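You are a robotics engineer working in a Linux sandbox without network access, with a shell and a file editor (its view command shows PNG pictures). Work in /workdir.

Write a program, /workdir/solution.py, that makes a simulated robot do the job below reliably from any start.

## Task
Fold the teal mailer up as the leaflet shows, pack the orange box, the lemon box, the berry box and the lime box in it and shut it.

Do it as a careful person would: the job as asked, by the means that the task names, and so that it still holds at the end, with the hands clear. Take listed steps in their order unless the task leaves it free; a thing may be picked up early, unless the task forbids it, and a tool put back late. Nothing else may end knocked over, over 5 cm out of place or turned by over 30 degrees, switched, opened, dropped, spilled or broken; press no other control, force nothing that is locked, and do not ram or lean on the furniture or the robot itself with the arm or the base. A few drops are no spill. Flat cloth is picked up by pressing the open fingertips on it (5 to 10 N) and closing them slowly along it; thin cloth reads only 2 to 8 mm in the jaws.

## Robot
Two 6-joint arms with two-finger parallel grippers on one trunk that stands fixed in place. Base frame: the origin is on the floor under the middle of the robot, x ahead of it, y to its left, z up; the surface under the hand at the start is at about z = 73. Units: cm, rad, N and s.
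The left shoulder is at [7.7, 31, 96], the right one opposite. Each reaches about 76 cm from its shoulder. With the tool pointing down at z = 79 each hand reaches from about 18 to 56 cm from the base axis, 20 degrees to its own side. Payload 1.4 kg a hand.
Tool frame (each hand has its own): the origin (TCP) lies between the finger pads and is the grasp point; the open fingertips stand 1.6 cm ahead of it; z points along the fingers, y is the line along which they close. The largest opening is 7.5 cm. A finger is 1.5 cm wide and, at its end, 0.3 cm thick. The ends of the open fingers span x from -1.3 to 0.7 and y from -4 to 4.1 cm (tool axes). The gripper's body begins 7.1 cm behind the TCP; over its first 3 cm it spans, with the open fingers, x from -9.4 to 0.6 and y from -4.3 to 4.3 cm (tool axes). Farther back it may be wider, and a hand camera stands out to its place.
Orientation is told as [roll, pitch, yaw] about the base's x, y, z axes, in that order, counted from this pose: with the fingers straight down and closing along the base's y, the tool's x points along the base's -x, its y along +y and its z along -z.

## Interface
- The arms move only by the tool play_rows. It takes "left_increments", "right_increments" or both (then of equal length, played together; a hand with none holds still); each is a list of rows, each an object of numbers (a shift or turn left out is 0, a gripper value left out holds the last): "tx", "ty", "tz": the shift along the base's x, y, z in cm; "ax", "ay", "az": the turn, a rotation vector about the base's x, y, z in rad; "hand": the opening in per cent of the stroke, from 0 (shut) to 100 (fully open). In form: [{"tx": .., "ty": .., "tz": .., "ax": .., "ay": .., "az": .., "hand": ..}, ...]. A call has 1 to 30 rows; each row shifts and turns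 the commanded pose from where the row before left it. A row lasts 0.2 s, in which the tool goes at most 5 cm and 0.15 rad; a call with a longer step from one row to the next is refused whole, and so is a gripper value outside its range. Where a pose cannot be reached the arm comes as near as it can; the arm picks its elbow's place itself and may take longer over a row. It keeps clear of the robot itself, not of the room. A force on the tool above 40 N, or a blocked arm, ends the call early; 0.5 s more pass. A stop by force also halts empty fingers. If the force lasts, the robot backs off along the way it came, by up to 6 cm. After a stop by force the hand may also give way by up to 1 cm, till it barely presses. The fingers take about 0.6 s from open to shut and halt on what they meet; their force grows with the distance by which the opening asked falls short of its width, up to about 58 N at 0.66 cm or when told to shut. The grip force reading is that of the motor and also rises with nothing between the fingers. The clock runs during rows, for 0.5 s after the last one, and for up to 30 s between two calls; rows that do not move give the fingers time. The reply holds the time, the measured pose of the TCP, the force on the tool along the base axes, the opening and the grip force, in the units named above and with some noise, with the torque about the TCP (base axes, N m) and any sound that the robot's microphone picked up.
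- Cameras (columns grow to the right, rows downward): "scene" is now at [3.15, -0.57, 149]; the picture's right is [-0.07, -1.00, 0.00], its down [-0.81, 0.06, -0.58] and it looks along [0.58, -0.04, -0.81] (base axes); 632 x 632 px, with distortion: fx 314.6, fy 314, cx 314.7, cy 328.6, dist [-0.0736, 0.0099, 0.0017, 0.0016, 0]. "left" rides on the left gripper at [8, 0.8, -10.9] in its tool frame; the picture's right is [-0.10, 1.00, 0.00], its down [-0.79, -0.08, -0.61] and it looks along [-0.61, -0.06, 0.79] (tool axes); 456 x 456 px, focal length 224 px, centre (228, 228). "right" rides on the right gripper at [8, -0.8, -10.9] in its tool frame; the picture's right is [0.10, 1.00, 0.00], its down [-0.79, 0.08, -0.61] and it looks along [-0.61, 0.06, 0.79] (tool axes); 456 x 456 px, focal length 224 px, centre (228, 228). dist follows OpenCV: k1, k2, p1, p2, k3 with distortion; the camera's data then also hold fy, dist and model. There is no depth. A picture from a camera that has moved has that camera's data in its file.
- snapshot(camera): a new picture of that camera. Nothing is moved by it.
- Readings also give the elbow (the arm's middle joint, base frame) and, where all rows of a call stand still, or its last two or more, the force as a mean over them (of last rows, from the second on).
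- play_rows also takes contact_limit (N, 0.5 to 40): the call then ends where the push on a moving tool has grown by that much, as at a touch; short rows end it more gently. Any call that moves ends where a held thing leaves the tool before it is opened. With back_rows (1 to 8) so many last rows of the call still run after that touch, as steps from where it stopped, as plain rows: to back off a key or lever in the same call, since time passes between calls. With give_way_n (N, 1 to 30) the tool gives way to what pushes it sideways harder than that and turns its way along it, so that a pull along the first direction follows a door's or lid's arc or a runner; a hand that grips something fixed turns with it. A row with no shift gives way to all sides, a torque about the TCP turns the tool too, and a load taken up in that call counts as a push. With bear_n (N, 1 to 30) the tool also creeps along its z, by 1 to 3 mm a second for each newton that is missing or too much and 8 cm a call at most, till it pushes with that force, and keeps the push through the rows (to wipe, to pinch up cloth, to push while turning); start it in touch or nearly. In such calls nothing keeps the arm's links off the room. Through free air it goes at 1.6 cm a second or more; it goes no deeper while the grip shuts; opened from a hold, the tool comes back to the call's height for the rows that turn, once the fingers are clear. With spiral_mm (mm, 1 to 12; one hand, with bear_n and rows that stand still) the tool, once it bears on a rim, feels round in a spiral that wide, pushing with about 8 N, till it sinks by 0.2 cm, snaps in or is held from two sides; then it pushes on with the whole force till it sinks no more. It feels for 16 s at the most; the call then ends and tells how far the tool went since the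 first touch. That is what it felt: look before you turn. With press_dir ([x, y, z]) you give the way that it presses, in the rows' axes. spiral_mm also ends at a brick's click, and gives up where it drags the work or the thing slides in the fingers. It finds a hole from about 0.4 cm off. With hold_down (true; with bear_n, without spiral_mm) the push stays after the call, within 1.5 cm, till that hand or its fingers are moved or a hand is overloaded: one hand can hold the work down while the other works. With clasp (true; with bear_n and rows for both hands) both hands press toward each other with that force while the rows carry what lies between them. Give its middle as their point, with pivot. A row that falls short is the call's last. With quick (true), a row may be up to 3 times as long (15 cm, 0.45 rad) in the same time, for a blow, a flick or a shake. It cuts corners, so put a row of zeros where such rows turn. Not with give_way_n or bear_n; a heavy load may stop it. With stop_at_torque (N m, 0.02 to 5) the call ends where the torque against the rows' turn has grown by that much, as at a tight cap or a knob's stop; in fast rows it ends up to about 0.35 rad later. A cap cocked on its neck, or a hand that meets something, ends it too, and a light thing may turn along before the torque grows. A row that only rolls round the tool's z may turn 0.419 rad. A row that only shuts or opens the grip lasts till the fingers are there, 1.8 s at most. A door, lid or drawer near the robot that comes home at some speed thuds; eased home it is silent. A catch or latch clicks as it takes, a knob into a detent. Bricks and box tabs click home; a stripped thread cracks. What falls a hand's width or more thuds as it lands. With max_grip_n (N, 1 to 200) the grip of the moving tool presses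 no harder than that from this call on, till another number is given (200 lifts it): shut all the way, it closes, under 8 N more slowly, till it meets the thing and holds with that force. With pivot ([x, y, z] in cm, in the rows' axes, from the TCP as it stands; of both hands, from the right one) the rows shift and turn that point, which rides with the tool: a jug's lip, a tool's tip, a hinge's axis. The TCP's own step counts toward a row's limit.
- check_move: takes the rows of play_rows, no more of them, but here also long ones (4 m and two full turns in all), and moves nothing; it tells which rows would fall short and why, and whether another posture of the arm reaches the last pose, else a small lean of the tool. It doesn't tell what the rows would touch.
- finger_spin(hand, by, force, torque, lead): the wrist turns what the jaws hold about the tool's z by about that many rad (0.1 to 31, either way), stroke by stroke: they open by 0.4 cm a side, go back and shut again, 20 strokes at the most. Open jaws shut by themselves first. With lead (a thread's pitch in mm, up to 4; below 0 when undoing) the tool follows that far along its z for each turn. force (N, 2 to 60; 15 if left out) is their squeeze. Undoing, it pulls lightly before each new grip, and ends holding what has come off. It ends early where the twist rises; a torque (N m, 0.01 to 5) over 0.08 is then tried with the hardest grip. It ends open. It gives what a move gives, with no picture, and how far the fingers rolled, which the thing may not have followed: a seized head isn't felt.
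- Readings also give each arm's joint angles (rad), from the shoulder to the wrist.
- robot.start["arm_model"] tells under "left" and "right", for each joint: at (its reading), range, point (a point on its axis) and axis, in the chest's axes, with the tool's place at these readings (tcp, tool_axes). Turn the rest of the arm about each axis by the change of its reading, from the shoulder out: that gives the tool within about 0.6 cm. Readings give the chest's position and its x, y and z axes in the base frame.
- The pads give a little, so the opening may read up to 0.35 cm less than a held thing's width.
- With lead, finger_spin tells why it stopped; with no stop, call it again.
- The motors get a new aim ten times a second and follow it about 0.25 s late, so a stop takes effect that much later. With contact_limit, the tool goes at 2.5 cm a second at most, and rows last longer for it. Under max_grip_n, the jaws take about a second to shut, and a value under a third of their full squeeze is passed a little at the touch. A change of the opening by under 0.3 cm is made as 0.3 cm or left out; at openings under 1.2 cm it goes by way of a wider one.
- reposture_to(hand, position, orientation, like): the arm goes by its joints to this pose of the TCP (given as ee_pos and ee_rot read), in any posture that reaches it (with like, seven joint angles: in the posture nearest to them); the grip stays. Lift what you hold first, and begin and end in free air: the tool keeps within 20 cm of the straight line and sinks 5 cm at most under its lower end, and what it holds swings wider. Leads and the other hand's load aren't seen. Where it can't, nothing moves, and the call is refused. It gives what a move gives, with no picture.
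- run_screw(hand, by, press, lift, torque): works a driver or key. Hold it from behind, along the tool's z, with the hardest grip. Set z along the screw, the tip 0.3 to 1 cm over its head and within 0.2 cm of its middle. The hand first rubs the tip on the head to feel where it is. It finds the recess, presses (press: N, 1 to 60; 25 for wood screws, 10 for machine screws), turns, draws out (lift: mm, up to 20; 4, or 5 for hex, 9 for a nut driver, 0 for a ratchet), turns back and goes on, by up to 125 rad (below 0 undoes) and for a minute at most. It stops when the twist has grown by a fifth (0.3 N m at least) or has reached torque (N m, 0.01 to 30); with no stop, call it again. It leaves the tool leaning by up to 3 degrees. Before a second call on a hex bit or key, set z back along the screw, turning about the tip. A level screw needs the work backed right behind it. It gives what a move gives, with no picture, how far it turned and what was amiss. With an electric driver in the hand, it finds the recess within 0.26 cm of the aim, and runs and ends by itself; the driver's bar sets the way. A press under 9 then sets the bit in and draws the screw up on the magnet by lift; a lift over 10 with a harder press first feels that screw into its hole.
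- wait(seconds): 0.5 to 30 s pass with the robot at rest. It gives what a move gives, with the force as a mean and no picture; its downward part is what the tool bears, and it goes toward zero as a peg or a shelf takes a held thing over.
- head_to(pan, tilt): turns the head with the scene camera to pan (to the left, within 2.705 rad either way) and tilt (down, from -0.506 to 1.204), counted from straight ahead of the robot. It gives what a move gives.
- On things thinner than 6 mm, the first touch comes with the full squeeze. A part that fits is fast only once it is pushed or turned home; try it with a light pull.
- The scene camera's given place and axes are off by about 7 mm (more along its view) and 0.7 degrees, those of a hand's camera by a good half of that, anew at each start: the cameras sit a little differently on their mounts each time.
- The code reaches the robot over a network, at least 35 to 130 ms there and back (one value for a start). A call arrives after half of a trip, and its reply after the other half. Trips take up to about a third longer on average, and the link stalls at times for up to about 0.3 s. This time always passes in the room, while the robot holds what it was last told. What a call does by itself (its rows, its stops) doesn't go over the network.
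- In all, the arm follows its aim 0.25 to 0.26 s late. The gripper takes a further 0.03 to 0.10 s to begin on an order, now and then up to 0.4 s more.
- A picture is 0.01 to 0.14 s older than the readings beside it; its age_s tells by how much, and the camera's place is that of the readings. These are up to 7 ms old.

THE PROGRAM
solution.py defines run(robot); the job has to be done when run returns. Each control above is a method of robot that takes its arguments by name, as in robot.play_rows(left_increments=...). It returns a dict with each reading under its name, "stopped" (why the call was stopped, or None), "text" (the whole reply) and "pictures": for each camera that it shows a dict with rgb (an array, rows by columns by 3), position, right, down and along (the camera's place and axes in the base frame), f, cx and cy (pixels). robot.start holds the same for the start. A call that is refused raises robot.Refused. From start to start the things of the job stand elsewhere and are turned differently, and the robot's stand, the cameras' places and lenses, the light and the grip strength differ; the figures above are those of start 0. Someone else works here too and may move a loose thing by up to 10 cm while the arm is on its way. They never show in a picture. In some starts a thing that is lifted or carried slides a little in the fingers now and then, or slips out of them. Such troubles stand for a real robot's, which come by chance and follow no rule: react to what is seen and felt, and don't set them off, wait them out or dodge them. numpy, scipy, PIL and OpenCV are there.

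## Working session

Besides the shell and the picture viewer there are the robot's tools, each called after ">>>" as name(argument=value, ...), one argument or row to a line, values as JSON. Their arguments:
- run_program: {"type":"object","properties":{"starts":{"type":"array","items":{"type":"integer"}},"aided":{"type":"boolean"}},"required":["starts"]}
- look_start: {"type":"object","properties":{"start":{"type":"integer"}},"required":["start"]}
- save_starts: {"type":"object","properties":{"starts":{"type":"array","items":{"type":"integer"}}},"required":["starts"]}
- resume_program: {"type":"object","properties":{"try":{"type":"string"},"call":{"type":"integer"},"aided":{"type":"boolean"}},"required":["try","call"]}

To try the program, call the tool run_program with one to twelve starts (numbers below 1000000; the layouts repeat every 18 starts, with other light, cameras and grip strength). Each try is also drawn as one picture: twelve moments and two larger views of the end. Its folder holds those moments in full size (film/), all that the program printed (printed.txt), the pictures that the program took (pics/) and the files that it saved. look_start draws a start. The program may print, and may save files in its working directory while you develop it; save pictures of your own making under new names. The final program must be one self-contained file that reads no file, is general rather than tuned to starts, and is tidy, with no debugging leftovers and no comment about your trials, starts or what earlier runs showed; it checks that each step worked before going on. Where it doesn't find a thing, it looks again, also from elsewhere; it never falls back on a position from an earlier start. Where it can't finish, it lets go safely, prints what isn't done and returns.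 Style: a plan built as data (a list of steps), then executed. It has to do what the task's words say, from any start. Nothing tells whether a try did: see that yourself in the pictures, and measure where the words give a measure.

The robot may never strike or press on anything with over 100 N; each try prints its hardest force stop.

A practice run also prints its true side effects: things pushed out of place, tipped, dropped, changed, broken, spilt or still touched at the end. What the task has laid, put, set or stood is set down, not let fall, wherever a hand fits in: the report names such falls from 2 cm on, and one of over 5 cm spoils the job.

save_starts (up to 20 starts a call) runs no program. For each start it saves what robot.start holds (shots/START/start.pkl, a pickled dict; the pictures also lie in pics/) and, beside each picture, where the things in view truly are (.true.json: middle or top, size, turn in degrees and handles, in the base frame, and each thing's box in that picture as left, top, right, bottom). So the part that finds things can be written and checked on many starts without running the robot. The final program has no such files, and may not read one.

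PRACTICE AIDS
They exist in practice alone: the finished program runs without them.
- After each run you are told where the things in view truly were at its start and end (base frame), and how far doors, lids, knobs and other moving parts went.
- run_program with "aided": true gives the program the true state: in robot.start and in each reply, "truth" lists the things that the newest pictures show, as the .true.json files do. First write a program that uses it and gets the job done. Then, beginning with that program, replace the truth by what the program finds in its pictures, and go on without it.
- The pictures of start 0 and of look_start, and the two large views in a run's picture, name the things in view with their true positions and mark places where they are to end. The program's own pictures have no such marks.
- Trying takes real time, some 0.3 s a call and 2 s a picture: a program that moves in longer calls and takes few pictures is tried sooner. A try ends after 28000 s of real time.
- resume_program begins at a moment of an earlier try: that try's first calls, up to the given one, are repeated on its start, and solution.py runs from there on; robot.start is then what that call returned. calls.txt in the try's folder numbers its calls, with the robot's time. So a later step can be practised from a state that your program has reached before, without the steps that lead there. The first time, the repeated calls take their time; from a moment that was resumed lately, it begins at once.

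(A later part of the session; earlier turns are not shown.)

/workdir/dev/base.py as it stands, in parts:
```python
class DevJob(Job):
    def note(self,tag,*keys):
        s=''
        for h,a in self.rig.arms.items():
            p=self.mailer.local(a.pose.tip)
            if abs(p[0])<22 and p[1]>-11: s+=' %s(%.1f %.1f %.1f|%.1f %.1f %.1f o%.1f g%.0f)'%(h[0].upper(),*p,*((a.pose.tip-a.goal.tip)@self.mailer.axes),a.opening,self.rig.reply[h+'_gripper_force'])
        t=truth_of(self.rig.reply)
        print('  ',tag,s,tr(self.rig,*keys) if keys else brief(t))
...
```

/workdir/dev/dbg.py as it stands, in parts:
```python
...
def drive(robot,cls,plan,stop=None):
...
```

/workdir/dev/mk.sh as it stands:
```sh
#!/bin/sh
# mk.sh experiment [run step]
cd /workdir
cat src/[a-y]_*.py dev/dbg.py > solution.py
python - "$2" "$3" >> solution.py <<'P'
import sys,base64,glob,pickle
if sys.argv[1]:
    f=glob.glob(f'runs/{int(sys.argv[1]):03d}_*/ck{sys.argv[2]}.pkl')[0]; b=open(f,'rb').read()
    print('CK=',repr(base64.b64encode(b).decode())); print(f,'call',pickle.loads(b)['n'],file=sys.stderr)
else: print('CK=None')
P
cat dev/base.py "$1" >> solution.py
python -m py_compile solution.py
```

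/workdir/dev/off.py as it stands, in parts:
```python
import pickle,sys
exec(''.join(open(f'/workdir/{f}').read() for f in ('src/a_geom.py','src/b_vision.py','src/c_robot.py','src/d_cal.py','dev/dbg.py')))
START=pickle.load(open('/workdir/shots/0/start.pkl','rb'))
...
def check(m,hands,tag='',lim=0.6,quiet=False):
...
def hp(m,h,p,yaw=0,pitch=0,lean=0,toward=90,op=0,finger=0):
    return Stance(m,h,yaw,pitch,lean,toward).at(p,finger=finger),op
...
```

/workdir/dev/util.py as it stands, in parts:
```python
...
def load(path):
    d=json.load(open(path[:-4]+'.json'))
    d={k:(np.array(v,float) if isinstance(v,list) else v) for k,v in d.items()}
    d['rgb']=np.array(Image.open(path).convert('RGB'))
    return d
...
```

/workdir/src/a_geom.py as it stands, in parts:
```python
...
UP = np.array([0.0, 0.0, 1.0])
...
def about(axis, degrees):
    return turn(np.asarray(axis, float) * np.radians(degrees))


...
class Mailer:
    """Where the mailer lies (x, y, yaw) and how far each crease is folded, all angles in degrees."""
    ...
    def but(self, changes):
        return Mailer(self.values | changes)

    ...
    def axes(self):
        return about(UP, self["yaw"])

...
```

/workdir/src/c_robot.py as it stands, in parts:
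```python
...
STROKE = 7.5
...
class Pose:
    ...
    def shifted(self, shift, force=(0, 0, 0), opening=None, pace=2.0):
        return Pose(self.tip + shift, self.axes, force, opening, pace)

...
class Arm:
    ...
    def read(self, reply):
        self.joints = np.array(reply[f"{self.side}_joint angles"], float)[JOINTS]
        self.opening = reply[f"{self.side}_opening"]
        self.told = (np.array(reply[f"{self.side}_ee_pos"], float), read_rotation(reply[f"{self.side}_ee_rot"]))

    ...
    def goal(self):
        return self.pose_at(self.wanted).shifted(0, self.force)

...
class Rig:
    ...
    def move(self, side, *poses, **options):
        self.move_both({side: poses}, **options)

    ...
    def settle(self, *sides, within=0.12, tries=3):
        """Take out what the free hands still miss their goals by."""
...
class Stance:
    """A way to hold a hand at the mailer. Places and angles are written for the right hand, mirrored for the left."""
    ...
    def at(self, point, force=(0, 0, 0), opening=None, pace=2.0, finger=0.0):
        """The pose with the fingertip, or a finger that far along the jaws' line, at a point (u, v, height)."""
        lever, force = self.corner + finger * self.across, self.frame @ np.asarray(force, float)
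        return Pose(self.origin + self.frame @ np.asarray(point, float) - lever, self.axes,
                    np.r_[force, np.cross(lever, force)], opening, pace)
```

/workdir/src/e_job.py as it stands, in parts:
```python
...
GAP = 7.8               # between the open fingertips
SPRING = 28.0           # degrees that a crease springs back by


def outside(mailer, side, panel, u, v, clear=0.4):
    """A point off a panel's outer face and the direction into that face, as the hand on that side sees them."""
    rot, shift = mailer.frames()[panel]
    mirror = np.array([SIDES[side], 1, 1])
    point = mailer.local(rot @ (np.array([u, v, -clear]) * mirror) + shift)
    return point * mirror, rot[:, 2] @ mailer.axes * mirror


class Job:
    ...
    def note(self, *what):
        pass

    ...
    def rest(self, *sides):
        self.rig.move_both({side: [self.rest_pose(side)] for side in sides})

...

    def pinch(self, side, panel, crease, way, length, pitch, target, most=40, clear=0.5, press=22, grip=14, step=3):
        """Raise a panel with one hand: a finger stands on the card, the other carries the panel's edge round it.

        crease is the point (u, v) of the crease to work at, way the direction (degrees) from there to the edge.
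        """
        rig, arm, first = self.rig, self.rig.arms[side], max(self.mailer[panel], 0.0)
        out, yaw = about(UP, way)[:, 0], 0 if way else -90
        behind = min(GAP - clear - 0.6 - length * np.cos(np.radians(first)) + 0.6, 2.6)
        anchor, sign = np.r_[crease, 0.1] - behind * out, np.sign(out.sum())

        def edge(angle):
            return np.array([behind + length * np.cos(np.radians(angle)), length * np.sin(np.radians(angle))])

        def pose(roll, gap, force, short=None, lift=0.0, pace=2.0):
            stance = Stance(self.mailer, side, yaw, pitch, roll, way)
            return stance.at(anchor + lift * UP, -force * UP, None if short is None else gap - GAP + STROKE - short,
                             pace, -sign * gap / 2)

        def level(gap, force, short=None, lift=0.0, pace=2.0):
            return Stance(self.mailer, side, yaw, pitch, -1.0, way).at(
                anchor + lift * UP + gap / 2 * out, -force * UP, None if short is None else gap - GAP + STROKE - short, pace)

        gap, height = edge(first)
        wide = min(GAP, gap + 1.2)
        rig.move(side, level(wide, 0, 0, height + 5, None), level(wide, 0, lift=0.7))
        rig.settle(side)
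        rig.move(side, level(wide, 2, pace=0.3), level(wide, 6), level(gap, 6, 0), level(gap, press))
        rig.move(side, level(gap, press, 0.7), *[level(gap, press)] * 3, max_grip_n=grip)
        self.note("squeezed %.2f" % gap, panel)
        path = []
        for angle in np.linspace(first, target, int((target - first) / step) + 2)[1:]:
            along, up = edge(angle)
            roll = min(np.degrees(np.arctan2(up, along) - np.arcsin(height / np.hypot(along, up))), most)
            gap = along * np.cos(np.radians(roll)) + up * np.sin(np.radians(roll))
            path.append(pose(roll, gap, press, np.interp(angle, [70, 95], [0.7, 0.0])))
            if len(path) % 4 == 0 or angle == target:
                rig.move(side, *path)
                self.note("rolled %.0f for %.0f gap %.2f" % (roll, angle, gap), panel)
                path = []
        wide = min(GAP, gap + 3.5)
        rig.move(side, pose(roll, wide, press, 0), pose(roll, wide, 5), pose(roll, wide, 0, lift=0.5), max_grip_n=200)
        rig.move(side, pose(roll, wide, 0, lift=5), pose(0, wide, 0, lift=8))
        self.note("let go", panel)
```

```bash
cd /workdir; python - <<'E'
p='src/e_job.py'; s=open(p).read()
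s=s.replace("behind = min(GAP - clear - 0.6 - length * np.cos(np.radians(first)) + 0.6, 2.6)","behind = min(GAP - clear - length * np.cos(np.radians(first)), 4.3)")
s=s.replace("""            path.append(pose(roll, gap, press, np.interp(angle, [70, 95], [0.7, 0.0])))
""","""            if angle - 90 > roll:
                gap = behind * np.sin(np.radians(angle)) / np.sin(np.radians(angle - roll))
            path.append(pose(roll, gap, press, np.interp(angle - roll, [40, 60], [1.2, 0.0])))
""")
s=s.replace("level(gap, press, 0.7)","level(gap, press, 1.2)")
s=s.replace("if len(path) % 4 == 0","if len(path) % 5 == 0")
open(p,'w').write(s)
E
cat > dev/x1.py <<'E'
def seesaw(self):
    st=Stance(self.mailer,'left',0,30); a=np.radians(self.mailer['front']); 
    P=lambda t,c=0:[3,-4.89-4*np.cos(t)+c*np.sin(t),4*np.sin(t)+.15+c*np.cos(t)]
    self.rig.move('left',st.at(P(a,1)+5*UP,opening=0,pace=None),st.at(P(a,1)))
    for d in (10,20,30,45,60):
        self.rig.move('left',st.at(P(a-np.radians(d),.4),pace=.5)); self.rig.settle('left'); self.note('saw %d'%d)
    self.rig.move('left',st.at(P(a,1),pace=.5),st.at(P(a,1)+5*UP)); self.note('end')
DevJob.seesaw=seesaw
PLAN=[()]*12+[('pinch','right','front',(3,-4.89),-90,5.0,36,168),('rest','right'),('see',),('seesaw',)]
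def run(robot): drive(robot,DevJob,PLAN)
E
sh dev/mk.sh dev/x1.py 18 12
```

```text
runs/018_start5/ck12.pkl call 85
```

>>> resume_program(
  try="018_start5",
  call=85,
  aided=true,
)

```text
start 5: the program ran to its end; ended at 176 s after 5 calls; force stops 1, the hardest at 40 N; side effects: sampler is still touched; sampler front is still touched; picture: runs/019_start5/film.png
truly, at the start (base frame, cm): teal mailer middle [37.2, 0.6, 73.1], turned -57.0 degrees; orange box middle [46.4, 32.7, 73.9], turned 145.0 degrees; teal mailer inside top [37.6, 0.8, 73.2], turned -57.0 degrees; lemon box middle [54.5, -17.8, 73.9], turned -93.0 degrees; berry box middle [61.9, 18.7, 73.9], turned -51.0 degrees; lime box middle [52.3, -29.8, 73.9], turned 125.0 degrees; teal mailer left outer wall middle [31.4, 9.7, 73.1], turned to -0.0 degrees (shut 90.0, open 0.0); teal mailer left wall top middle [29.9, 12.0, 73.1], turned to -0.0 degrees (shut 90.0, open 0.0); teal mailer left inner wall middle [28.5, 14.3, 73.1], turned to -0.0 degrees (shut 90.0, open 0.0); teal mailer left back ear middle [37.9, 13.1, 73.1], turned to 0.0 degrees (shut 90.0, open 0.0); teal mailer left front ear middle [25.7, 5.3, 73.1], turned to -0.0 degrees (shut 90.0, open 0.0); teal mailer back wall middle [43.5, 4.6, 73.1], turned to -0.0 degrees (shut 90.0, open 0.0); teal mailer front wall middle [31.0, -3.3, 73.1], turned to 0.0 degrees (shut 90.0, open 0.0); teal mailer left lid wing middle [44.7, 16.4, 73.1], turned to 0.0 degrees (shut 90.0, open 0.0); flask cup middle [47.5, -60.0, 89.6], turned -90.0 degrees; teal mailer lid middle [49.6, 8.5, 73.1], turned to -0.0 degrees (shut 90.0, open 0.0)
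truly, at the end (base frame, cm): teal mailer middle [37.5, 0.8, 73.1], turned -88.0 degrees; orange box middle [46.4, 32.7, 73.9], turned 145.0 degrees; teal mailer inside top [37.9, 0.8, 73.2], turned -88.0 degrees; lemon box middle [54.5, -17.9, 73.9], turned -92.0 degrees; berry box middle [61.9, 18.7, 73.9], turned -51.0 degrees; teal mailer front wall middle [31.6, 0.6, 75.3], turned to 65.1 degrees (shut 90.0, open 0.0); teal mailer right front ear middle [32.1, -9.6, 75.2], turned to 1.3 degrees (shut 90.0, open 0.0); teal mailer right outer wall middle [37.9, -10.0, 73.1], turned to 0.4 degrees (shut 90.0, open 0.0); teal mailer right wall top middle [38.0, -12.7, 73.1], turned to 0.7 degrees (shut 90.0, open 0.0); teal mailer back wall middle [44.9, 1.1, 73.1], turned to 0.0 degrees (shut 90.0, open 0.0); teal mailer right back ear middle [45.1, -9.1, 73.1], turned to 1.0 degrees (shut 90.0, open 0.0); teal mailer right inner wall middle [38.1, -15.4, 73.2], turned to -0.0 degrees (shut 90.0, open 0.0); teal mailer left front ear middle [31.2, 10.7, 75.2], turned to 0.0 degrees (shut 90.0, open 0.0); teal mailer left outer wall middle [37.1, 11.6, 73.1], turned to 0.2 degrees (shut 90.0, open 0.0); teal mailer left wall top middle [37.0, 14.3, 73.1], turned to 0.2 degrees (shut 90.0, open 0.0); teal mailer left back ear middle [44.4, 11.2, 73.1], turned to 0.2 degrees (shut 90.0, open 0.0)
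truly, parts that move: teal mailer left outer wall turns from 90 (shut) to 0 (open) degrees: -0 at the start, -0 to 0.2 on the way, 0.2 at the end; teal mailer left wall top turns from 90 (shut) to 0 (open) degrees: -0 at the start, -0 to 0.3 on the way, 0.2 at the end; teal mailer left inner wall turns from 90 (shut) to 0 (open) degrees: -0 at the start, -0 to -0 on the way, -0 at the end; teal mailer left back ear turns from 90 (shut) to 0 (open) degrees: 0 at the start, 0 to 0.2 on the way, 0.2 at the end; teal mailer left front ear turns from 90 (shut) to 0 (open) degrees: -0 at the start, -0 to 0.1 on the way, 0 at the end; teal mailer back wall turns from 90 (shut) to 0 (open) degrees: -0 at the start, -0 to 11.2 on the way, 0 at the end; teal mailer front wall turns from 90 (shut) to 0 (open) degrees: 0 at the start, 0 to 120.6 on the way, 65.1 at the end; teal mailer left lid wing turns from 90 (shut) to 0 (open) degrees: 0 at the start, 0 to 0 on the way, 0 at the end
[12 call 85 t168] pinch right front (3, -4.89) -90 5.0 36 168
TROUBLE a move was cut short: stopped in row 1 (right hand): the force on the tool passed its limit at 40 N (the readings are from after the stop); the commanded pose is now the measured one stopped in row 1 (right hand): the force on the tool passed its limit at 40 N (the readings are from after the stop); the commanded pose is now the measured one
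```

```bash
cd /workdir; ls runs/019_start5 runs/019_start5/pics | head -30; tail -7 runs/019_start5/calls.txt | cut -c1-260; python - <<'E'
import pickle,numpy as np
D=pickle.load(open('runs/014_start5/data.pkl','rb'))
for d in D:
    if d['tag']!='free': print(d['h'][0],d['tag'],d['read'][:3])
E
```

```text
runs/019_start5:
calls.txt
ck12.pkl
film
film.png
pics
printed.txt
solution.py

runs/019_start5/pics:
112_scene.json
112_scene.png
84 168.0 s play_rows
85 168.1 s snapshot
86 171.1 s play_rows
87 172.0 s play_rows
88 172.8 s play_rows
89 175.1 s play_rows
90 176.2 s play_rows
l above [0.9 0.  1.5]
l touch [-0.3  0.3  8.4]
l load10 [ 0.8 -1.6 13.9]
l load25 [ 0.2  0.9 29.2]
l above [0.  0.  1.8]
l touch [-0.8  0.6  8.8]
l load10 [0.  1.7 8.5]
l load25 [-2.5  0.6 26.1]
l above [0.4 0.  0.3]
l touch [-2.9  2.8  9.9]
l load10 [-0.3 -0.4  8.6]
l load25 [-1.5  0.5 25.4]
r above [-0.8  0.6  1.4]
r touch [-2.6 -1.4  7.8]
r load10 [ 0.1  0.2 11.6]
r load25 [-1.7 -1.1 28.3]
r above [-0.7 -0.4  1.1]
r touch [0.4 0.3 8.6]
r load10 [-1.4 -0.6 10.3]
r load25 [-0.9 -1.6 26.2]
r above [1.  0.  1.3]
r touch [ 1.3 -1.   6.7]
r load10 [ 1.8  1.1 11.1]
r load25 [-0.7  1.1 26.9]
```

```bash
cd /workdir; python - <<'E'
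p='dev/base.py'; s=open(p).read()
s=s.replace("""o%.1f g%.0f)'%(h[0].upper(),*p,*((a.pose.tip-a.goal.tip)@self.mailer.axes),a.opening,self.rig.reply[h+'_gripper_force'])""","""o%.1f g%.0f F%.0f %.0f %.0f)'%(h[0].upper(),*p,*((a.pose.tip-a.goal.tip)@self.mailer.axes),a.opening,self.rig.reply[h+'_gripper_force'],*(np.array(self.rig.reply[h+'_contact_force'])@self.mailer.axes))""")
open(p,'w').write(s)
p='src/e_job.py'; s=open(p).read()
s=s.replace("""level(gap, 6, 0), level(gap, press))
""","""level(gap, 6, 0))
        self.note("down", panel)
        rig.move(side, level(gap, press))
        self.note("pressed", panel)
""")
open(p,'w').write(s)
E
sed -i 's/5.0,36,168)/5.0,36,168,40,.5,15)/' dev/x1.py; sh dev/mk.sh dev/x1.py 18 12
```

```text
runs/018_start5/ck12.pkl call 85
```

>>> resume_program(
  try="018_start5",
  call=85,
  aided=true,
)

```text
start 5: the program ran to its end; ended at 180 s after 8 calls; force stops 1, the hardest at 40 N; side effects: sampler is still touched; sampler front is still touched; picture: runs/020_start5/film.png
truly, at the start (base frame, cm): teal mailer middle [37.2, 0.6, 73.1], turned -57.0 degrees; orange box middle [46.4, 32.7, 73.9], turned 145.0 degrees; teal mailer inside top [37.6, 0.8, 73.2], turned -57.0 degrees; lemon box middle [54.5, -17.8, 73.9], turned -93.0 degrees; berry box middle [61.9, 18.7, 73.9], turned -51.0 degrees; lime box middle [52.3, -29.8, 73.9], turned 125.0 degrees; teal mailer left outer wall middle [31.4, 9.7, 73.1], turned to -0.0 degrees (shut 90.0, open 0.0); teal mailer left wall top middle [29.9, 12.0, 73.1], turned to -0.0 degrees (shut 90.0, open 0.0); teal mailer left inner wall middle [28.5, 14.3, 73.1], turned to -0.0 degrees (shut 90.0, open 0.0); teal mailer left back ear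 middle [37.9, 13.1, 73.1], turned to 0.0 degrees (shut 90.0, open 0.0); teal mailer left front ear middle [25.7, 5.3, 73.1], turned to -0.0 degrees (shut 90.0, open 0.0); teal mailer back wall middle [43.5, 4.6, 73.1], turned to -0.0 degrees (shut 90.0, open 0.0); teal mailer front wall middle [31.0, -3.3, 73.1], turned to 0.0 degrees (shut 90.0, open 0.0); teal mailer left lid wing middle [44.7, 16.4, 73.1], turned to 0.0 degrees (shut 90.0, open 0.0); flask cup middle [47.5, -60.0, 89.6], turned -90.0 degrees; teal mailer lid middle [49.6, 8.5, 73.1], turned to -0.0 degrees (shut 90.0, open 0.0)
truly, at the end (base frame, cm): teal mailer middle [37.6, 0.8, 73.1], turned -88.0 degrees; orange box middle [46.4, 32.7, 73.9], turned 145.0 degrees; teal mailer inside top [38.0, 0.8, 73.2], turned -88.0 degrees; lemon box middle [54.5, -17.9, 73.9], turned -92.0 degrees; berry box middle [61.9, 18.7, 73.9], turned -51.0 degrees; teal mailer front wall middle [31.7, 0.5, 75.4], turned to 66.5 degrees (shut 90.0, open 0.0); teal mailer right front ear middle [32.2, -9.6, 75.3], turned to 1.2 degrees (shut 90.0, open 0.0); teal mailer right outer wall middle [38.0, -10.0, 73.1], turned to 0.6 degrees (shut 90.0, open 0.0); teal mailer right wall top middle [38.1, -12.7, 73.2], turned to 0.7 degrees (shut 90.0, open 0.0); teal mailer back wall middle [45.0, 1.1, 73.1], turned to 0.0 degrees (shut 90.0, open 0.0); teal mailer right inner wall middle [38.2, -15.4, 73.2], turned to -0.0 degrees (shut 90.0, open 0.0); teal mailer right back ear middle [45.2, -9.0, 73.1], turned to 1.0 degrees (shut 90.0, open 0.0); teal mailer left front ear middle [31.3, 10.7, 75.2], turned to 0.0 degrees (shut 90.0, open 0.0); teal mailer left outer wall middle [37.1, 11.6, 73.1], turned to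 0.3 degrees (shut 90.0, open 0.0); teal mailer left wall top middle [37.0, 14.3, 73.1], turned to 0.2 degrees (shut 90.0, open 0.0); teal mailer left back ear middle [44.4, 11.2, 73.1], turned to 0.3 degrees (shut 90.0, open 0.0)
truly, parts that move: teal mailer left outer wall turns from 90 (shut) to 0 (open) degrees: -0 at the start, -0 to 0.3 on the way, 0.3 at the end; teal mailer left wall top turns from 90 (shut) to 0 (open) degrees: -0 at the start, -0 to 0.2 on the way, 0.2 at the end; teal mailer left inner wall turns from 90 (shut) to 0 (open) degrees: -0 at the start, -0 to -0 on the way, -0 at the end; teal mailer left back ear turns from 90 (shut) to 0 (open) degrees: 0 at the start, 0 to 0.3 on the way, 0.3 at the end; teal mailer left front ear turns from 90 (shut) to 0 (open) degrees: -0 at the start, -0 to -0 on the way, 0 at the end; teal mailer back wall turns from 90 (shut) to 0 (open) degrees: -0 at the start, -0 to -0 on the way, 0 at the end; teal mailer front wall turns from 90 (shut) to 0 (open) degrees: 0 at the start, 0 to 70.7 on the way, 66.5 at the end; teal mailer left lid wing turns from 90 (shut) to 0 (open) degrees: 0 at the start, 0 to 0 on the way, 0 at the end
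[12 call 85 t168] pinch right front (3, -4.89) -90 5.0 36 168 40 0.5 15
   down  R(3.0 -4.6 0.2|0.4 -0.6 -0.2 o6.5 g0 F3 -3 8) 60
   pressed  R(3.2 -4.6 0.1|0.6 -0.6 -0.3 o6.5 g0 F2 -5 20) 60
   squeezed 6.78  R(3.2 -4.1 0.1|0.6 -0.1 -0.4 o5.2 g0 F2 -2 18) 70.7
TROUBLE a move was cut short: stopped in row 4 (right hand): the force on the tool passed its limit at 40 N (the readings are from after the stop); the commanded pose is now the measured one stopped in row 4 (right hand): the force on the tool passed its limit at 40 N (the readings are from after the stop); the commanded pose is now the measured one
```

```bash
cd /workdir; tail -4 runs/020_start5/calls.txt; ls runs/020_start5/film; python -c "
from PIL import Image; import glob
f=sorted(glob.glob('runs/020_start5/film/*')); print([Image.open(x).size for x in f[-3:]], Image.open('runs/020_start5/film.png').size)"
```

```text
90 175.0 s play_rows
91 176.0 s play_rows
92 178.3 s play_rows
93 179.6 s play_rows
00_168s.png
01_168s.png
02_168s.png
03_168s.png
04_168s.png
05_168s.png
06_178s.png
07_178s.png
08_178s.png
09_178s.png
10_180s.png
11_180s.png
[(640, 400), (640, 400), (640, 400)] (1280, 1000)
```

View /workdir/runs/020_start5/film.png

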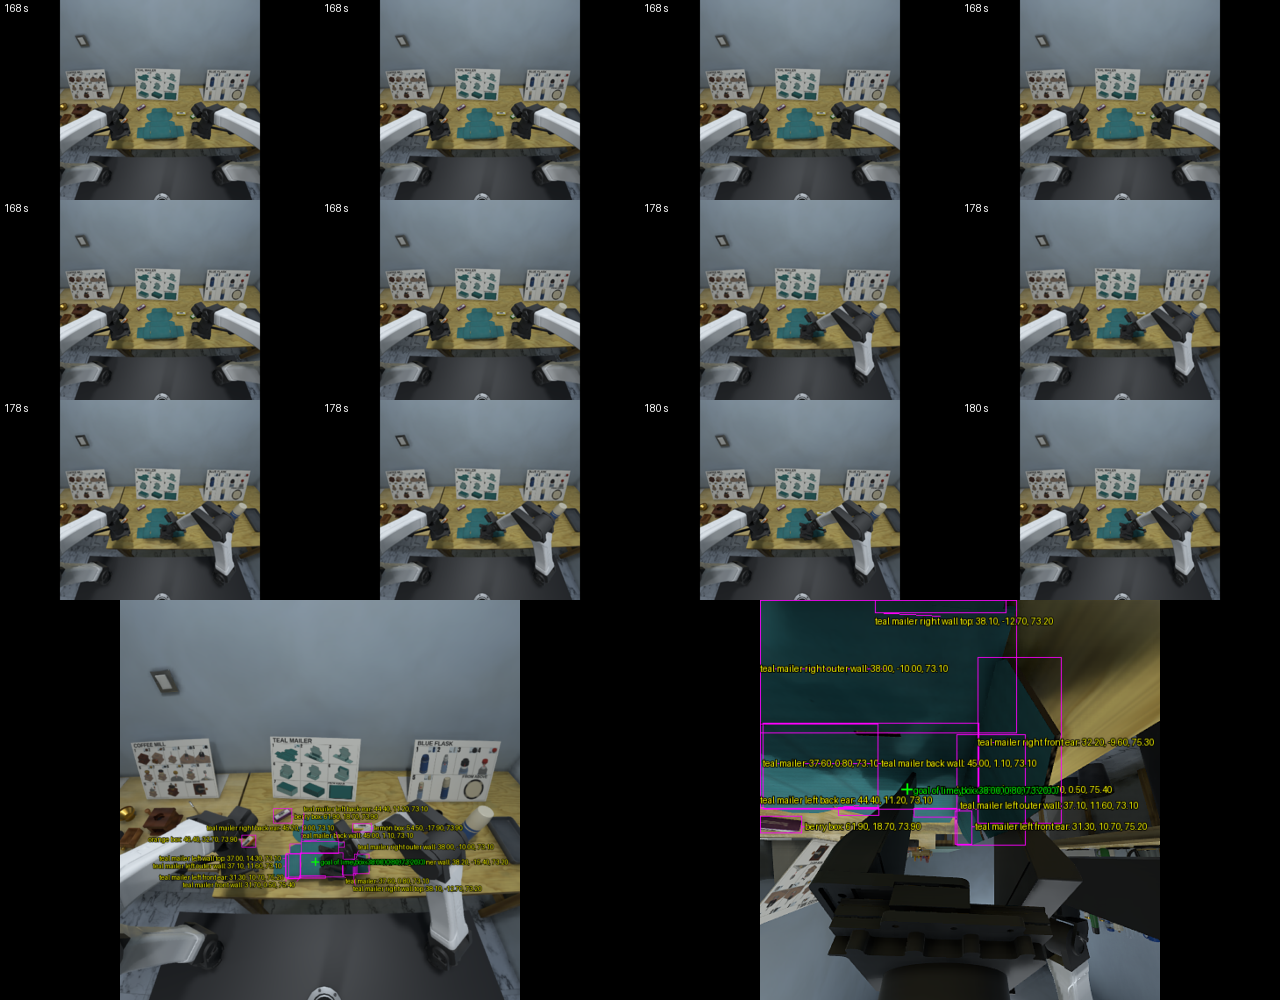

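```bash
cd /workdir; python - <<'E'
p='src/e_job.py'; s=open(p).read()
s=s.replace("""        rig.move(side, level(gap, press, 1.2), *[level(gap, press)] * 3, max_grip_n=grip)
""","""        rig.move(side, level(gap, press, np.interp(first, [40, 60], [1.2, 0.0])), *[level(gap, press)] * 3, max_grip_n=grip)
""")
open(p,'w').write(s)
E
sed -i 's/5.0,36,168,40,.5,15)/5.0,36,168,40,.5,9)/' dev/x1.py; sh dev/mk.sh dev/x1.py 18 12
```

```text
runs/018_start5/ck12.pkl call 85
```

>>> resume_program(
  try="018_start5",
  call=85,
  aided=true,
)

```text
start 5: the program crashed; ended at 183 s after 9 calls; force stops 0; side effects: sampler is still touched; sampler front is still touched; picture: runs/021_start5/film.png
truly, at the start (base frame, cm): teal mailer middle [37.2, 0.6, 73.1], turned -57.0 degrees; orange box middle [46.4, 32.7, 73.9], turned 145.0 degrees; teal mailer inside top [37.6, 0.8, 73.2], turned -57.0 degrees; lemon box middle [54.5, -17.8, 73.9], turned -93.0 degrees; berry box middle [61.9, 18.7, 73.9], turned -51.0 degrees; lime box middle [52.3, -29.8, 73.9], turned 125.0 degrees; teal mailer left outer wall middle [31.4, 9.7, 73.1], turned to -0.0 degrees (shut 90.0, open 0.0); teal mailer left wall top middle [29.9, 12.0, 73.1], turned to -0.0 degrees (shut 90.0, open 0.0); teal mailer left inner wall middle [28.5, 14.3, 73.1], turned to -0.0 degrees (shut 90.0, open 0.0); teal mailer left back ear middle [37.9, 13.1, 73.1], turned to 0.0 degrees (shut 90.0, open 0.0); teal mailer left front ear middle [25.7, 5.3, 73.1], turned to -0.0 degrees (shut 90.0, open 0.0); teal mailer back wall middle [43.5, 4.6, 73.1], turned to -0.0 degrees (shut 90.0, open 0.0); teal mailer front wall middle [31.0, -3.3, 73.1], turned to 0.0 degrees (shut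 90.0, open 0.0); teal mailer left lid wing middle [44.7, 16.4, 73.1], turned to 0.0 degrees (shut 90.0, open 0.0); flask cup middle [47.5, -60.0, 89.6], turned -90.0 degrees; teal mailer lid middle [49.6, 8.5, 73.1], turned to -0.0 degrees (shut 90.0, open 0.0)
truly, at the end (base frame, cm): teal mailer middle [37.5, 0.7, 73.1], turned -88.0 degrees; orange box middle [46.4, 32.7, 73.9], turned 145.0 degrees; teal mailer inside top [37.9, 0.7, 73.2], turned -88.0 degrees; lemon box middle [54.5, -17.9, 73.9], turned -92.0 degrees; berry box middle [61.9, 18.7, 73.9], turned -51.0 degrees; teal mailer front wall middle [32.6, 0.5, 75.6], turned to 88.3 degrees (shut 90.0, open 0.0); teal mailer right front ear middle [33.0, -9.6, 75.4], turned to 1.2 degrees (shut 90.0, open 0.0); teal mailer right outer wall middle [37.9, -10.1, 73.1], turned to 0.2 degrees (shut 90.0, open 0.0); teal mailer right wall top middle [38.1, -12.8, 73.1], turned to 0.7 degrees (shut 90.0, open 0.0); teal mailer back wall middle [44.9, 1.0, 73.1], turned to 0.1 degrees (shut 90.0, open 0.0); teal mailer right back ear middle [45.1, -9.1, 73.1], turned to 1.0 degrees (shut 90.0, open 0.0); teal mailer right inner wall middle [38.2, -15.5, 73.2], turned to -0.0 degrees (shut 90.0, open 0.0); teal mailer left front ear middle [32.2, 10.7, 75.4], turned to 0.0 degrees (shut 90.0, open 0.0); teal mailer left outer wall middle [37.1, 11.5, 73.1], turned to 0.2 degrees (shut 90.0, open 0.0); teal mailer left back ear middle [44.4, 11.1, 73.1], turned to 0.2 degrees (shut 90.0, open 0.0); teal mailer left wall top middle [37.0, 14.2, 73.1], turned to 0.2 degrees (shut 90.0, open 0.0)
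truly, parts that move: teal mailer left outer wall turns from 90 (shut) to 0 (open) degrees: -0 at the start, -0 to 0.2 on the way, 0.2 at the end; teal mailer left wall top turns from 90 (shut) to 0 (open) degrees: -0 at the start, -0 to 0.2 on the way, 0.2 at the end; teal mailer left inner wall turns from 90 (shut) to 0 (open) degrees: -0 at the start, -0 to -0 on the way, -0 at the end; teal mailer left back ear turns from 90 (shut) to 0 (open) degrees: 0 at the start, 0 to 0.2 on the way, 0.2 at the end; teal mailer left front ear turns from 90 (shut) to 0 (open) degrees: -0 at the start, -0 to -0 on the way, 0 at the end; teal mailer back wall turns from 90 (shut) to 0 (open) degrees: -0 at the start, -0 to 0.1 on the way, 0.1 at the end; teal mailer front wall turns from 90 (shut) to 0 (open) degrees: 0 at the start, 0 to 96.7 on the way, 88.3 at the end; teal mailer left lid wing turns from 90 (shut) to 0 (open) degrees: 0 at the start, 0 to 0 on the way, 0 at the end
.7 -0.2 o3.9 g0 F1 0 13) 96.7
   rolled -0 for 120 gap 4.32  R(2.8 -3.4 0.2|0.2 -0.6 -0.2 o4.0 g0 F1 1 11) 88.3
solution.py:736: RuntimeWarning: invalid value encountered in arcsin
  roll = min(np.degrees(np.arctan2(up, along) - np.arcsin(height / np.hypot(along, up))), most)
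  r = _umath_linalg.det(a, signature=signature)
Traceback (most recent call last):
  File "solution.py", line 849, in run
    def run(robot): drive(robot,DevJob,PLAN)
                    ~~~~~^^^^^^^^^^^^^^^^^^^
  File "solution.py", line 807, in drive
    try: getattr(job,step[0])(*step[1:])
         ~~~~~~~~~~~~~~~~~~~~^^^^^^^^^^^
  File "solution.py", line 742, in pinch
    rig.move(side, *path)
    ~~~~~~~~^^^^^^^^^^^^^
  File "solution.py", line 516, in move
    self.move_both({side: poses}, **options)
    ~~~~~~~~~~~~~~^^^^^^^^^^^^^^^^^^^^^^^^^^
  File "solution.py", line 522, in move_both
    self.play({side: self.arms[side].track(poses) for side, poses in paths.items()}, **options)
                     ~~~~~~~~~~~~~~~~~~~~~^^^^^^^
  File "solution.py", line 446, in track
    count = 1 + int(last.rows_to(pose, pose.pace))
                    ~~~~~~~~~~~~^^^^^^^^^^^^^^^^^
  File "solution.py", line 378, in rows_to
    angle = np.linalg.norm(turn_vector(other.axes @ self.axes.T))
                           ~~~~~~~~~~~^^^^^^^^^^^^^^^^^^^^^^^^^^
  File "solution.py", line 25, in turn_vector
    return Rotation.from_matrix(matrix).as_rotvec()
           ~~~~~~~~~~~~~~~~~~~~^^^^^^^^
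  File "scipy/spatial/transform/_rotation.pyx", line 1159, in scipy.spatial.transform._rotation.Rotation.from_matrix
numpy.linalg.LinAlgError: SVD did not converge
```

```bash
cd /workdir; python - <<'E'
p='src/e_job.py'; s=open(p).read()
s=s.replace("roll = min(np.degrees(np.arctan2(up, along) - np.arcsin(height / np.hypot(along, up))), most)","roll = min(0.69 * (angle - first), most)")
s=s.replace("if len(path) % 5 == 0","if len(path) % 6 == 0")
open(p,'w').write(s)
E
sh dev/mk.sh dev/x1.py 18 12
```

```text
runs/018_start5/ck12.pkl call 85
```

>>> resume_program(
  try="018_start5",
  call=85,
  aided=true,
)

```text
start 5: the program ran to its end; ended at 210 s after 29 calls; force stops 0; side effects: none; picture: runs/022_start5/film.png
truly, at the start (base frame, cm): teal mailer middle [37.2, 0.6, 73.1], turned -57.0 degrees; orange box middle [46.4, 32.7, 73.9], turned 145.0 degrees; teal mailer inside top [37.6, 0.8, 73.2], turned -57.0 degrees; lemon box middle [54.5, -17.8, 73.9], turned -93.0 degrees; berry box middle [61.9, 18.7, 73.9], turned -51.0 degrees; lime box middle [52.3, -29.8, 73.9], turned 125.0 degrees; teal mailer left outer wall middle [31.4, 9.7, 73.1], turned to -0.0 degrees (shut 90.0, open 0.0); teal mailer left wall top middle [29.9, 12.0, 73.1], turned to -0.0 degrees (shut 90.0, open 0.0); teal mailer left inner wall middle [28.5, 14.3, 73.1], turned to -0.0 degrees (shut 90.0, open 0.0); teal mailer left back ear middle [37.9, 13.1, 73.1], turned to 0.0 degrees (shut 90.0, open 0.0); teal mailer left front ear middle [25.7, 5.3, 73.1], turned to -0.0 degrees (shut 90.0, open 0.0); teal mailer back wall middle [43.5, 4.6, 73.1], turned to -0.0 degrees (shut 90.0, open 0.0); teal mailer front wall middle [31.0, -3.3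, 73.1], turned to 0.0 degrees (shut 90.0, open 0.0); teal mailer left lid wing middle [44.7, 16.4, 73.1], turned to 0.0 degrees (shut 90.0, open 0.0); flask cup middle [47.5, -60.0, 89.6], turned -90.0 degrees; teal mailer lid middle [49.6, 8.5, 73.1], turned to -0.0 degrees (shut 90.0, open 0.0)
truly, at the end (base frame, cm): teal mailer middle [37.2, 1.1, 73.1], turned -83.0 degrees; orange box middle [46.4, 32.7, 73.9], turned 145.0 degrees; teal mailer inside top [37.6, 1.2, 73.2], turned -83.0 degrees; lemon box middle [54.5, -17.9, 73.9], turned -92.0 degrees; berry box middle [61.9, 18.7, 73.9], turned -51.0 degrees; lime box middle [52.3, -29.8, 73.9], turned 125.0 degrees; teal mailer front wall middle [31.2, 0.3, 75.3], turned to 62.1 degrees (shut 90.0, open 0.0); teal mailer left front ear middle [29.9, 10.4, 75.2], turned to 0.2 degrees (shut 90.0, open 0.0); teal mailer left outer wall middle [35.8, 11.8, 73.1], turned to 0.0 degrees (shut 90.0, open 0.0); teal mailer back wall middle [44.5, 2.1, 73.1], turned to -0.3 degrees (shut 90.0, open 0.0); teal mailer left wall top middle [35.4, 14.6, 73.1], turned to 0.2 degrees (shut 90.0, open 0.0); teal mailer left back ear middle [43.0, 12.1, 73.1], turned to 0.4 degrees (shut 90.0, open 0.0); teal mailer right front ear middle [32.6, -9.7, 75.2], turned to 0.2 degrees (shut 90.0, open 0.0); teal mailer left inner wall middle [35.1, 17.2, 73.1], turned to -0.1 degrees (shut 90.0, open 0.0); teal mailer right outer wall middle [38.6, -9.6, 73.1], turned to 0.0 degrees (shut 90.0, open 0.0); teal mailer right back ear middle [45.7, -8.0, 73.2], turned to 0.9 degrees (shut 90.0, open 0.0)
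truly, parts that move: teal mailer left outer wall turns from 90 (shut) to 0 (open) degrees: -0 at the start, -0 to 0.3 on the way, 0 at the end; teal mailer left wall top turns from 90 (shut) to 0 (open) degrees: -0 at the start, -0 to 0.2 on the way, 0.2 at the end; teal mailer left inner wall turns from 90 (shut) to 0 (open) degrees: -0 at the start, -0.1 to -0 on the way, -0.1 at the end; teal mailer left back ear turns from 90 (shut) to 0 (open) degrees: 0 at the start, 0 to 0.4 on the way, 0.4 at the end; teal mailer left front ear turns from 90 (shut) to 0 (open) degrees: -0 at the start, -8.7 to 0.2 on the way, 0.2 at the end; teal mailer back wall turns from 90 (shut) to 0 (open) degrees: -0 at the start, -0.3 to -0 on the way, -0.3 at the end; teal mailer front wall turns from 90 (shut) to 0 (open) degrees: 0 at the start, 0 to 145.7 on the way, 62.1 at the end; teal mailer left lid wing turns from 90 (shut) to 0 (open) degrees: 0 at the start, 0 to 0 on the way, 0 at the end
[12 call 85 t168] pinch right front (3, -4.89) -90 5.0 36 168 40 0.5 9
   down  R(3.0 -4.5 0.3|0.5 -0.5 -0.2 o6.5 g0 F2 -3 8) 60
   pressed  R(3.0 -4.5 0.2|0.5 -0.5 -0.2 o6.5 g0 F1 -3 10) 60
   squeezed 6.78  R(3.1 -4.4 0.2|0.5 -0.5 -0.2 o6.5 g0 F1 -2 11) 60
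   rolled 12 for 78 gap 6.25  R(3.0 -4.1 0.9|0.4 -0.5 -0.1 o5.8 g0 F2 -3 10) 77.6
   rolled 25 for 96 gap 5.50  R(3.1 -3.5 1.4|0.5 -0.5 -0.1 o5.2 g0 F1 -4 10) 94.1
   rolled 37 for 114 gap 4.56  R(3.1 -2.9 1.5|0.6 -0.7 -0.2 o4.0 g0 F1 -2 8) 112.4
   rolled 40 for 132 gap 3.19  R(3.1 -2.5 1.3|0.6 -0.9 -0.1 o2.9 g0 F1 -0 9) 125.3
   rolled 40 for 150 gap 2.29  R(3.2 -2.3 0.9|0.6 -1.0 -0.1 o2.0 g1 F1 -5 9) 137.6
   rolled 40 for 168 gap 1.13  R(3.1 -2.5 0.9|0.6 -1.7 0.2 o1.0 g3 F1 -6 10) 145.7
   let go  R(2.3 -2.7 8.8|-0.3 0.2 0.4 o4.3 g0 F-2 3 -0) 79.3
[13 call 100 t193] rest right
[14 call 101 t195] see
   see x=39.4 y=1 yaw=-87 z=73.1 front=79.3
[15 call 102 t195] seesaw
   saw 10  L(-2.5 -6.0 4.3|0.0 -0.0 0.0 o0.0 g36 F-1 -1 -1) x=39.1 yaw=-86 z=73.1 front=75
   saw 20  L(-2.5 -6.6 4.1|0.0 -0.1 0.0 o0.0 g36 F0 0 -0) x=39 y=1 yaw=-86 z=73.1 front=68.4
   saw 30  L(-2.6 -7.4 3.6|-0.0 -0.2 -0.1 o0.0 g35 F-0 -0 2) x=38.5 y=1 yaw=-86 z=73.1 front=64.1
   saw 45  L(-2.5 -8.0 3.0|-0.0 -0.1 -0.0 o0.0 g36 F-0 -0 1) x=38 y=1.1 yaw=-84 z=73.1 front=57.6
   saw 60  L(-2.6 -8.5 2.1|-0.0 0.0 -0.0 o0.0 g36 F0 1 2) x=37.3 y=1.1 yaw=-83 z=73.1 front=54.1
   end  L(-2.4 -4.7 9.6|0.1 -0.0 0.1 o0.0 g36 F0 -1 -1) x=37.2 y=1.1 yaw=-83 z=73.1 front=62.1
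[16 call 114] end
```

```bash
cd /workdir; python - <<'E'
p='src/e_job.py'; s=open(p).read()
i=s.index("    def pinch(")
s=s[:i]+'''    def pinch(self, side, panel, crease, way, length, pitch, target=48, press=14, grip=12):
        """Lift a flat panel's edge: one finger stands on the card, the other carries the edge round it.

        crease is the point (u, v) of the crease to work at, way the direction (degrees) from there to the edge.
        """
        rig, first = self.rig, max(self.mailer[panel], 0.0)
        out, yaw = about(UP, way)[:, 0], 0 if way else -90
        behind = GAP - 0.7 - length * np.cos(np.radians(first))
        anchor, sign = np.r_[crease, 0.1] - behind * out, np.sign(out.sum())

        def rolled(roll, gap, force, opening=None, lift=0.0):
            return Stance(self.mailer, side, yaw, pitch, roll, way).at(
                anchor + lift * UP, -force * UP, opening, finger=-sign * gap / 2)

        def level(gap, force, opening=None, lift=0.0, pace=2.0):
            return Stance(self.mailer, side, yaw, pitch, -1.0, way).at(
                anchor + lift * UP + gap / 2 * out, -force * UP, opening, pace)

        rig.move(side, level(GAP, 0, STROKE, 6, None), level(GAP, 0, lift=0.7))
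        rig.settle(side)
        gap = GAP - 0.7
        rig.move(side, level(GAP, 2, pace=0.3), level(GAP, 6), level(gap, 6, gap - 0.3), level(gap, press))
        rig.move(side, level(gap, press, gap - 1.6), *[level(gap, press)] * 3, max_grip_n=grip)
        self.note("squeezed %.2f" % gap, panel)
        path = []
        for angle in np.arange(first + 3, target + 1, 3.0):
            roll = 0.69 * (angle - first)
            gap = behind * np.cos(np.radians(roll)) + length * np.cos(np.radians(angle - roll))
            path.append(rolled(roll, gap, press, gap - 1.6))
        rig.move(side, *path)
        self.note("rolled %.0f for %.0f gap %.2f" % (roll, angle, gap), panel)
        back = roll - 0.69 * (target - stays(target))
        rig.move(side, rolled(back, gap + 0.4, press), rolled(back, GAP, 6, STROKE), rolled(back, GAP, 3),
                 rolled(back, GAP, 0, lift=0.5), max_grip_n=200)
        rig.move(side, rolled(back, GAP, 0, lift=4), rolled(0, GAP, 0, lift=8))

    def hold(self, side, spot, stance, opening=0, force=12):
        """Press the card down at a spot (u, v) and stay there."""
        stance, spot = Stance(self.mailer, side, *stance), np.r_[spot, 0.15]
        above = stance.at(spot).shifted(-8 * stance.axes[:, 2], opening=opening, pace=None)
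        self.rig.move(side, above, stance.at(spot + UP), stance.at(spot, -2 * UP, pace=0.4), stance.at(spot, -force * UP))

    def withdraw(self, side):
        """Ease off, back the hand out along its fingers and take it to its rest."""
        goal = self.rig.arms[side].goal
        self.rig.move(side, goal.shifted(0), goal.shifted(0.6 * UP), goal.shifted(0.6 * UP - 8 * goal.axes[:, 2]))
        self.rest(side)

    def arc(self, side, panel, keys, step=5):
        """Poses of a fingertip that follows a panel's outer face; keys are (angle, u, v, clearance, *stance)."""
        keys, poses = np.array(keys, float), []
        for first, last in zip(keys, keys[1:]):
            for angle, u, v, clear, *stance in np.linspace(first, last, 2 + int(abs(last[0] - first[0]) / step))[1:]:
                point, _ = outside(self.mailer.but({panel: angle}), side, panel, u, v, clear)
                point[2] = max(point[2], 0.25)
                poses.append(Stance(self.mailer, side, *stance).at(point, opening=0, pace=0.8))
        return poses
'''
s=s.replace('''def outside(''','''def stays(angle):
    """The angle that a crease springs back to from this one."""
    return 0.6 * (angle - 15)


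def outside(''')
s=s.replace("SPRING = 28.0           # degrees that a crease springs back by\n","")
open(p,'w').write(s)
p='dev/off.py'; s=open(p).read()
s=s.replace("'src/d_cal.py',","'src/d_cal.py','src/e_job.py',")
open(p,'w').write(s)
E
cat > /tmp/t.py <<'E'
exec(open('/workdir/dev/off.py').read())
for x0 in (33,40):
    m=Mailer(dict(x=x0,y=0,yaw=-90,front=17)); print(x0)
    for pitch in (10,20,30):
        for roll in (0,33): check(m,{'right':hp(m,'right',[5.4,6.8,.1],-90,pitch,roll,0,7,-3.5)},f'ear pinch {pitch} {roll}',0)
    H=hp(m,'left',[6,-2.5,.15],0,38,30,90); H2=hp(m,'left',[16,0,.15],0,35,0,90,7.5)
    for th,u,st in ((0,12,(-90,0,55,180)),(15,7.8,(-90,0,55,180)),(45,7.5,(-90,0,55,180)),(90,6.5,(-90,-5,50,180)),(90,6.5,(-90,-15,45,180)),(125,6.5,(-90,0,40,180)),(160,6.5,(-90,10,30,180))):
        n=m.but(dict(back=th)); p,_=outside(n,'right','back',u,9.0,.5); p[2]=max(p[2],.25)
        check(n,{'right':hp(n,'right',p,*st),'left':H if th<130 else H2},f'back {th}')
    for th,st in ((17,(0,35,25,90)),(60,(0,35,20,90)),(120,(0,35,15,90)),(160,(0,35,15,90))):
        n=m.but(dict(back=88,front=th)); p,_=outside(n,'right','front',4,-9.0,.5); p[2]=max(p[2],.25)
        check(n,{'right':hp(n,'right',p,*st),'left':H2},f'front {th}')
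E
python /tmp/t.py
```

```text
33
ear pinch 10 0 ok
ear pinch 10 33 ok
ear pinch 20 0 ok
ear pinch 20 33 ok
ear pinch 30 0 ok
ear pinch 30 33 ok
back 0 r.body-table 1.6; l.motor-plate 2.9; l.cam-table 1.7; l.wrist-plate 0.2
back 15 r.body-table 2.0; r.fing-rbe 0.0; r.fing-rw 0.0; l.motor-plate 2.9; l.cam-table 1.7; l.wrist-plate 0.2
back 45 r.fing-rbe 0.0; r.fing-rw 0.0; l.motor-plate 2.9; l.cam-table 1.7; l.wrist-plate 0.2
back 90 r.body-rw 0.4; r.fing-back 0.2; r.fing-lid 0.2; r.fing-rbe 0.2; r.fing-rw 0.0; l.motor-plate 2.9; l.cam-table 1.7; l.wrist-plate 0.2
back 90 r.fing-back 0.3; r.fing-lid 0.1; r.fing-rbe 0.4; r.fing-rw 0.0; l.motor-plate 2.9; l.cam-table 1.7; l.wrist-plate 0.2
back 125 l.body-lid 0.6; l.body-tuck 0.2; l.motor-plate 2.9; l.cam-table 1.7; l.wrist-plate 0.2
back 160 ok
front 17 r.body-plate 0.7; r.motor-plate 0.0; r.fing-front 0.5; r.wrist-plate 0.0; l.fing-lw 0.3
front 60 r.body-plate 0.2; r.motor-plate 1.2; r.fing-front 0.5; r.wrist-plate 0.8; l.fing-lw 0.3
front 120 l.fing-lw 0.3
front 160 l.fing-lw 0.3
40
ear pinch 10 0 ok
ear pinch 10 33 r:UNREACH
ear pinch 20 0 ok
ear pinch 20 33 ok
ear pinch 30 0 ok
ear pinch 30 33 ok
back 0 r.body-table 1.6; l.cam-table 1.7
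back 15 r.body-table 2.0; r.fing-rbe 0.0; r.fing-rw 0.0; l.cam-table 1.7
back 45 r.fing-rbe 0.0; r.fing-rw 0.0; l.cam-table 1.7
back 90 r.body-rw 0.4; r.fing-back 0.2; r.fing-lid 0.2; r.fing-rbe 0.2; r.fing-rw 0.0; l.cam-table 1.7
back 90 r.fing-back 0.3; r.fing-lid 0.1; r.fing-rbe 0.4; r.fing-rw 0.0; l.cam-table 1.7
back 125 l.body-lid 0.6; l.body-tuck 0.2; l.cam-table 1.7
back 160 ok
front 17 r.fing-front 0.5; l.fing-lw 0.3
front 60 r.fing-front 0.5; l.fing-lw 0.3
front 120 l.fing-lw 0.3
front 160 l.fing-lw 0.3
```

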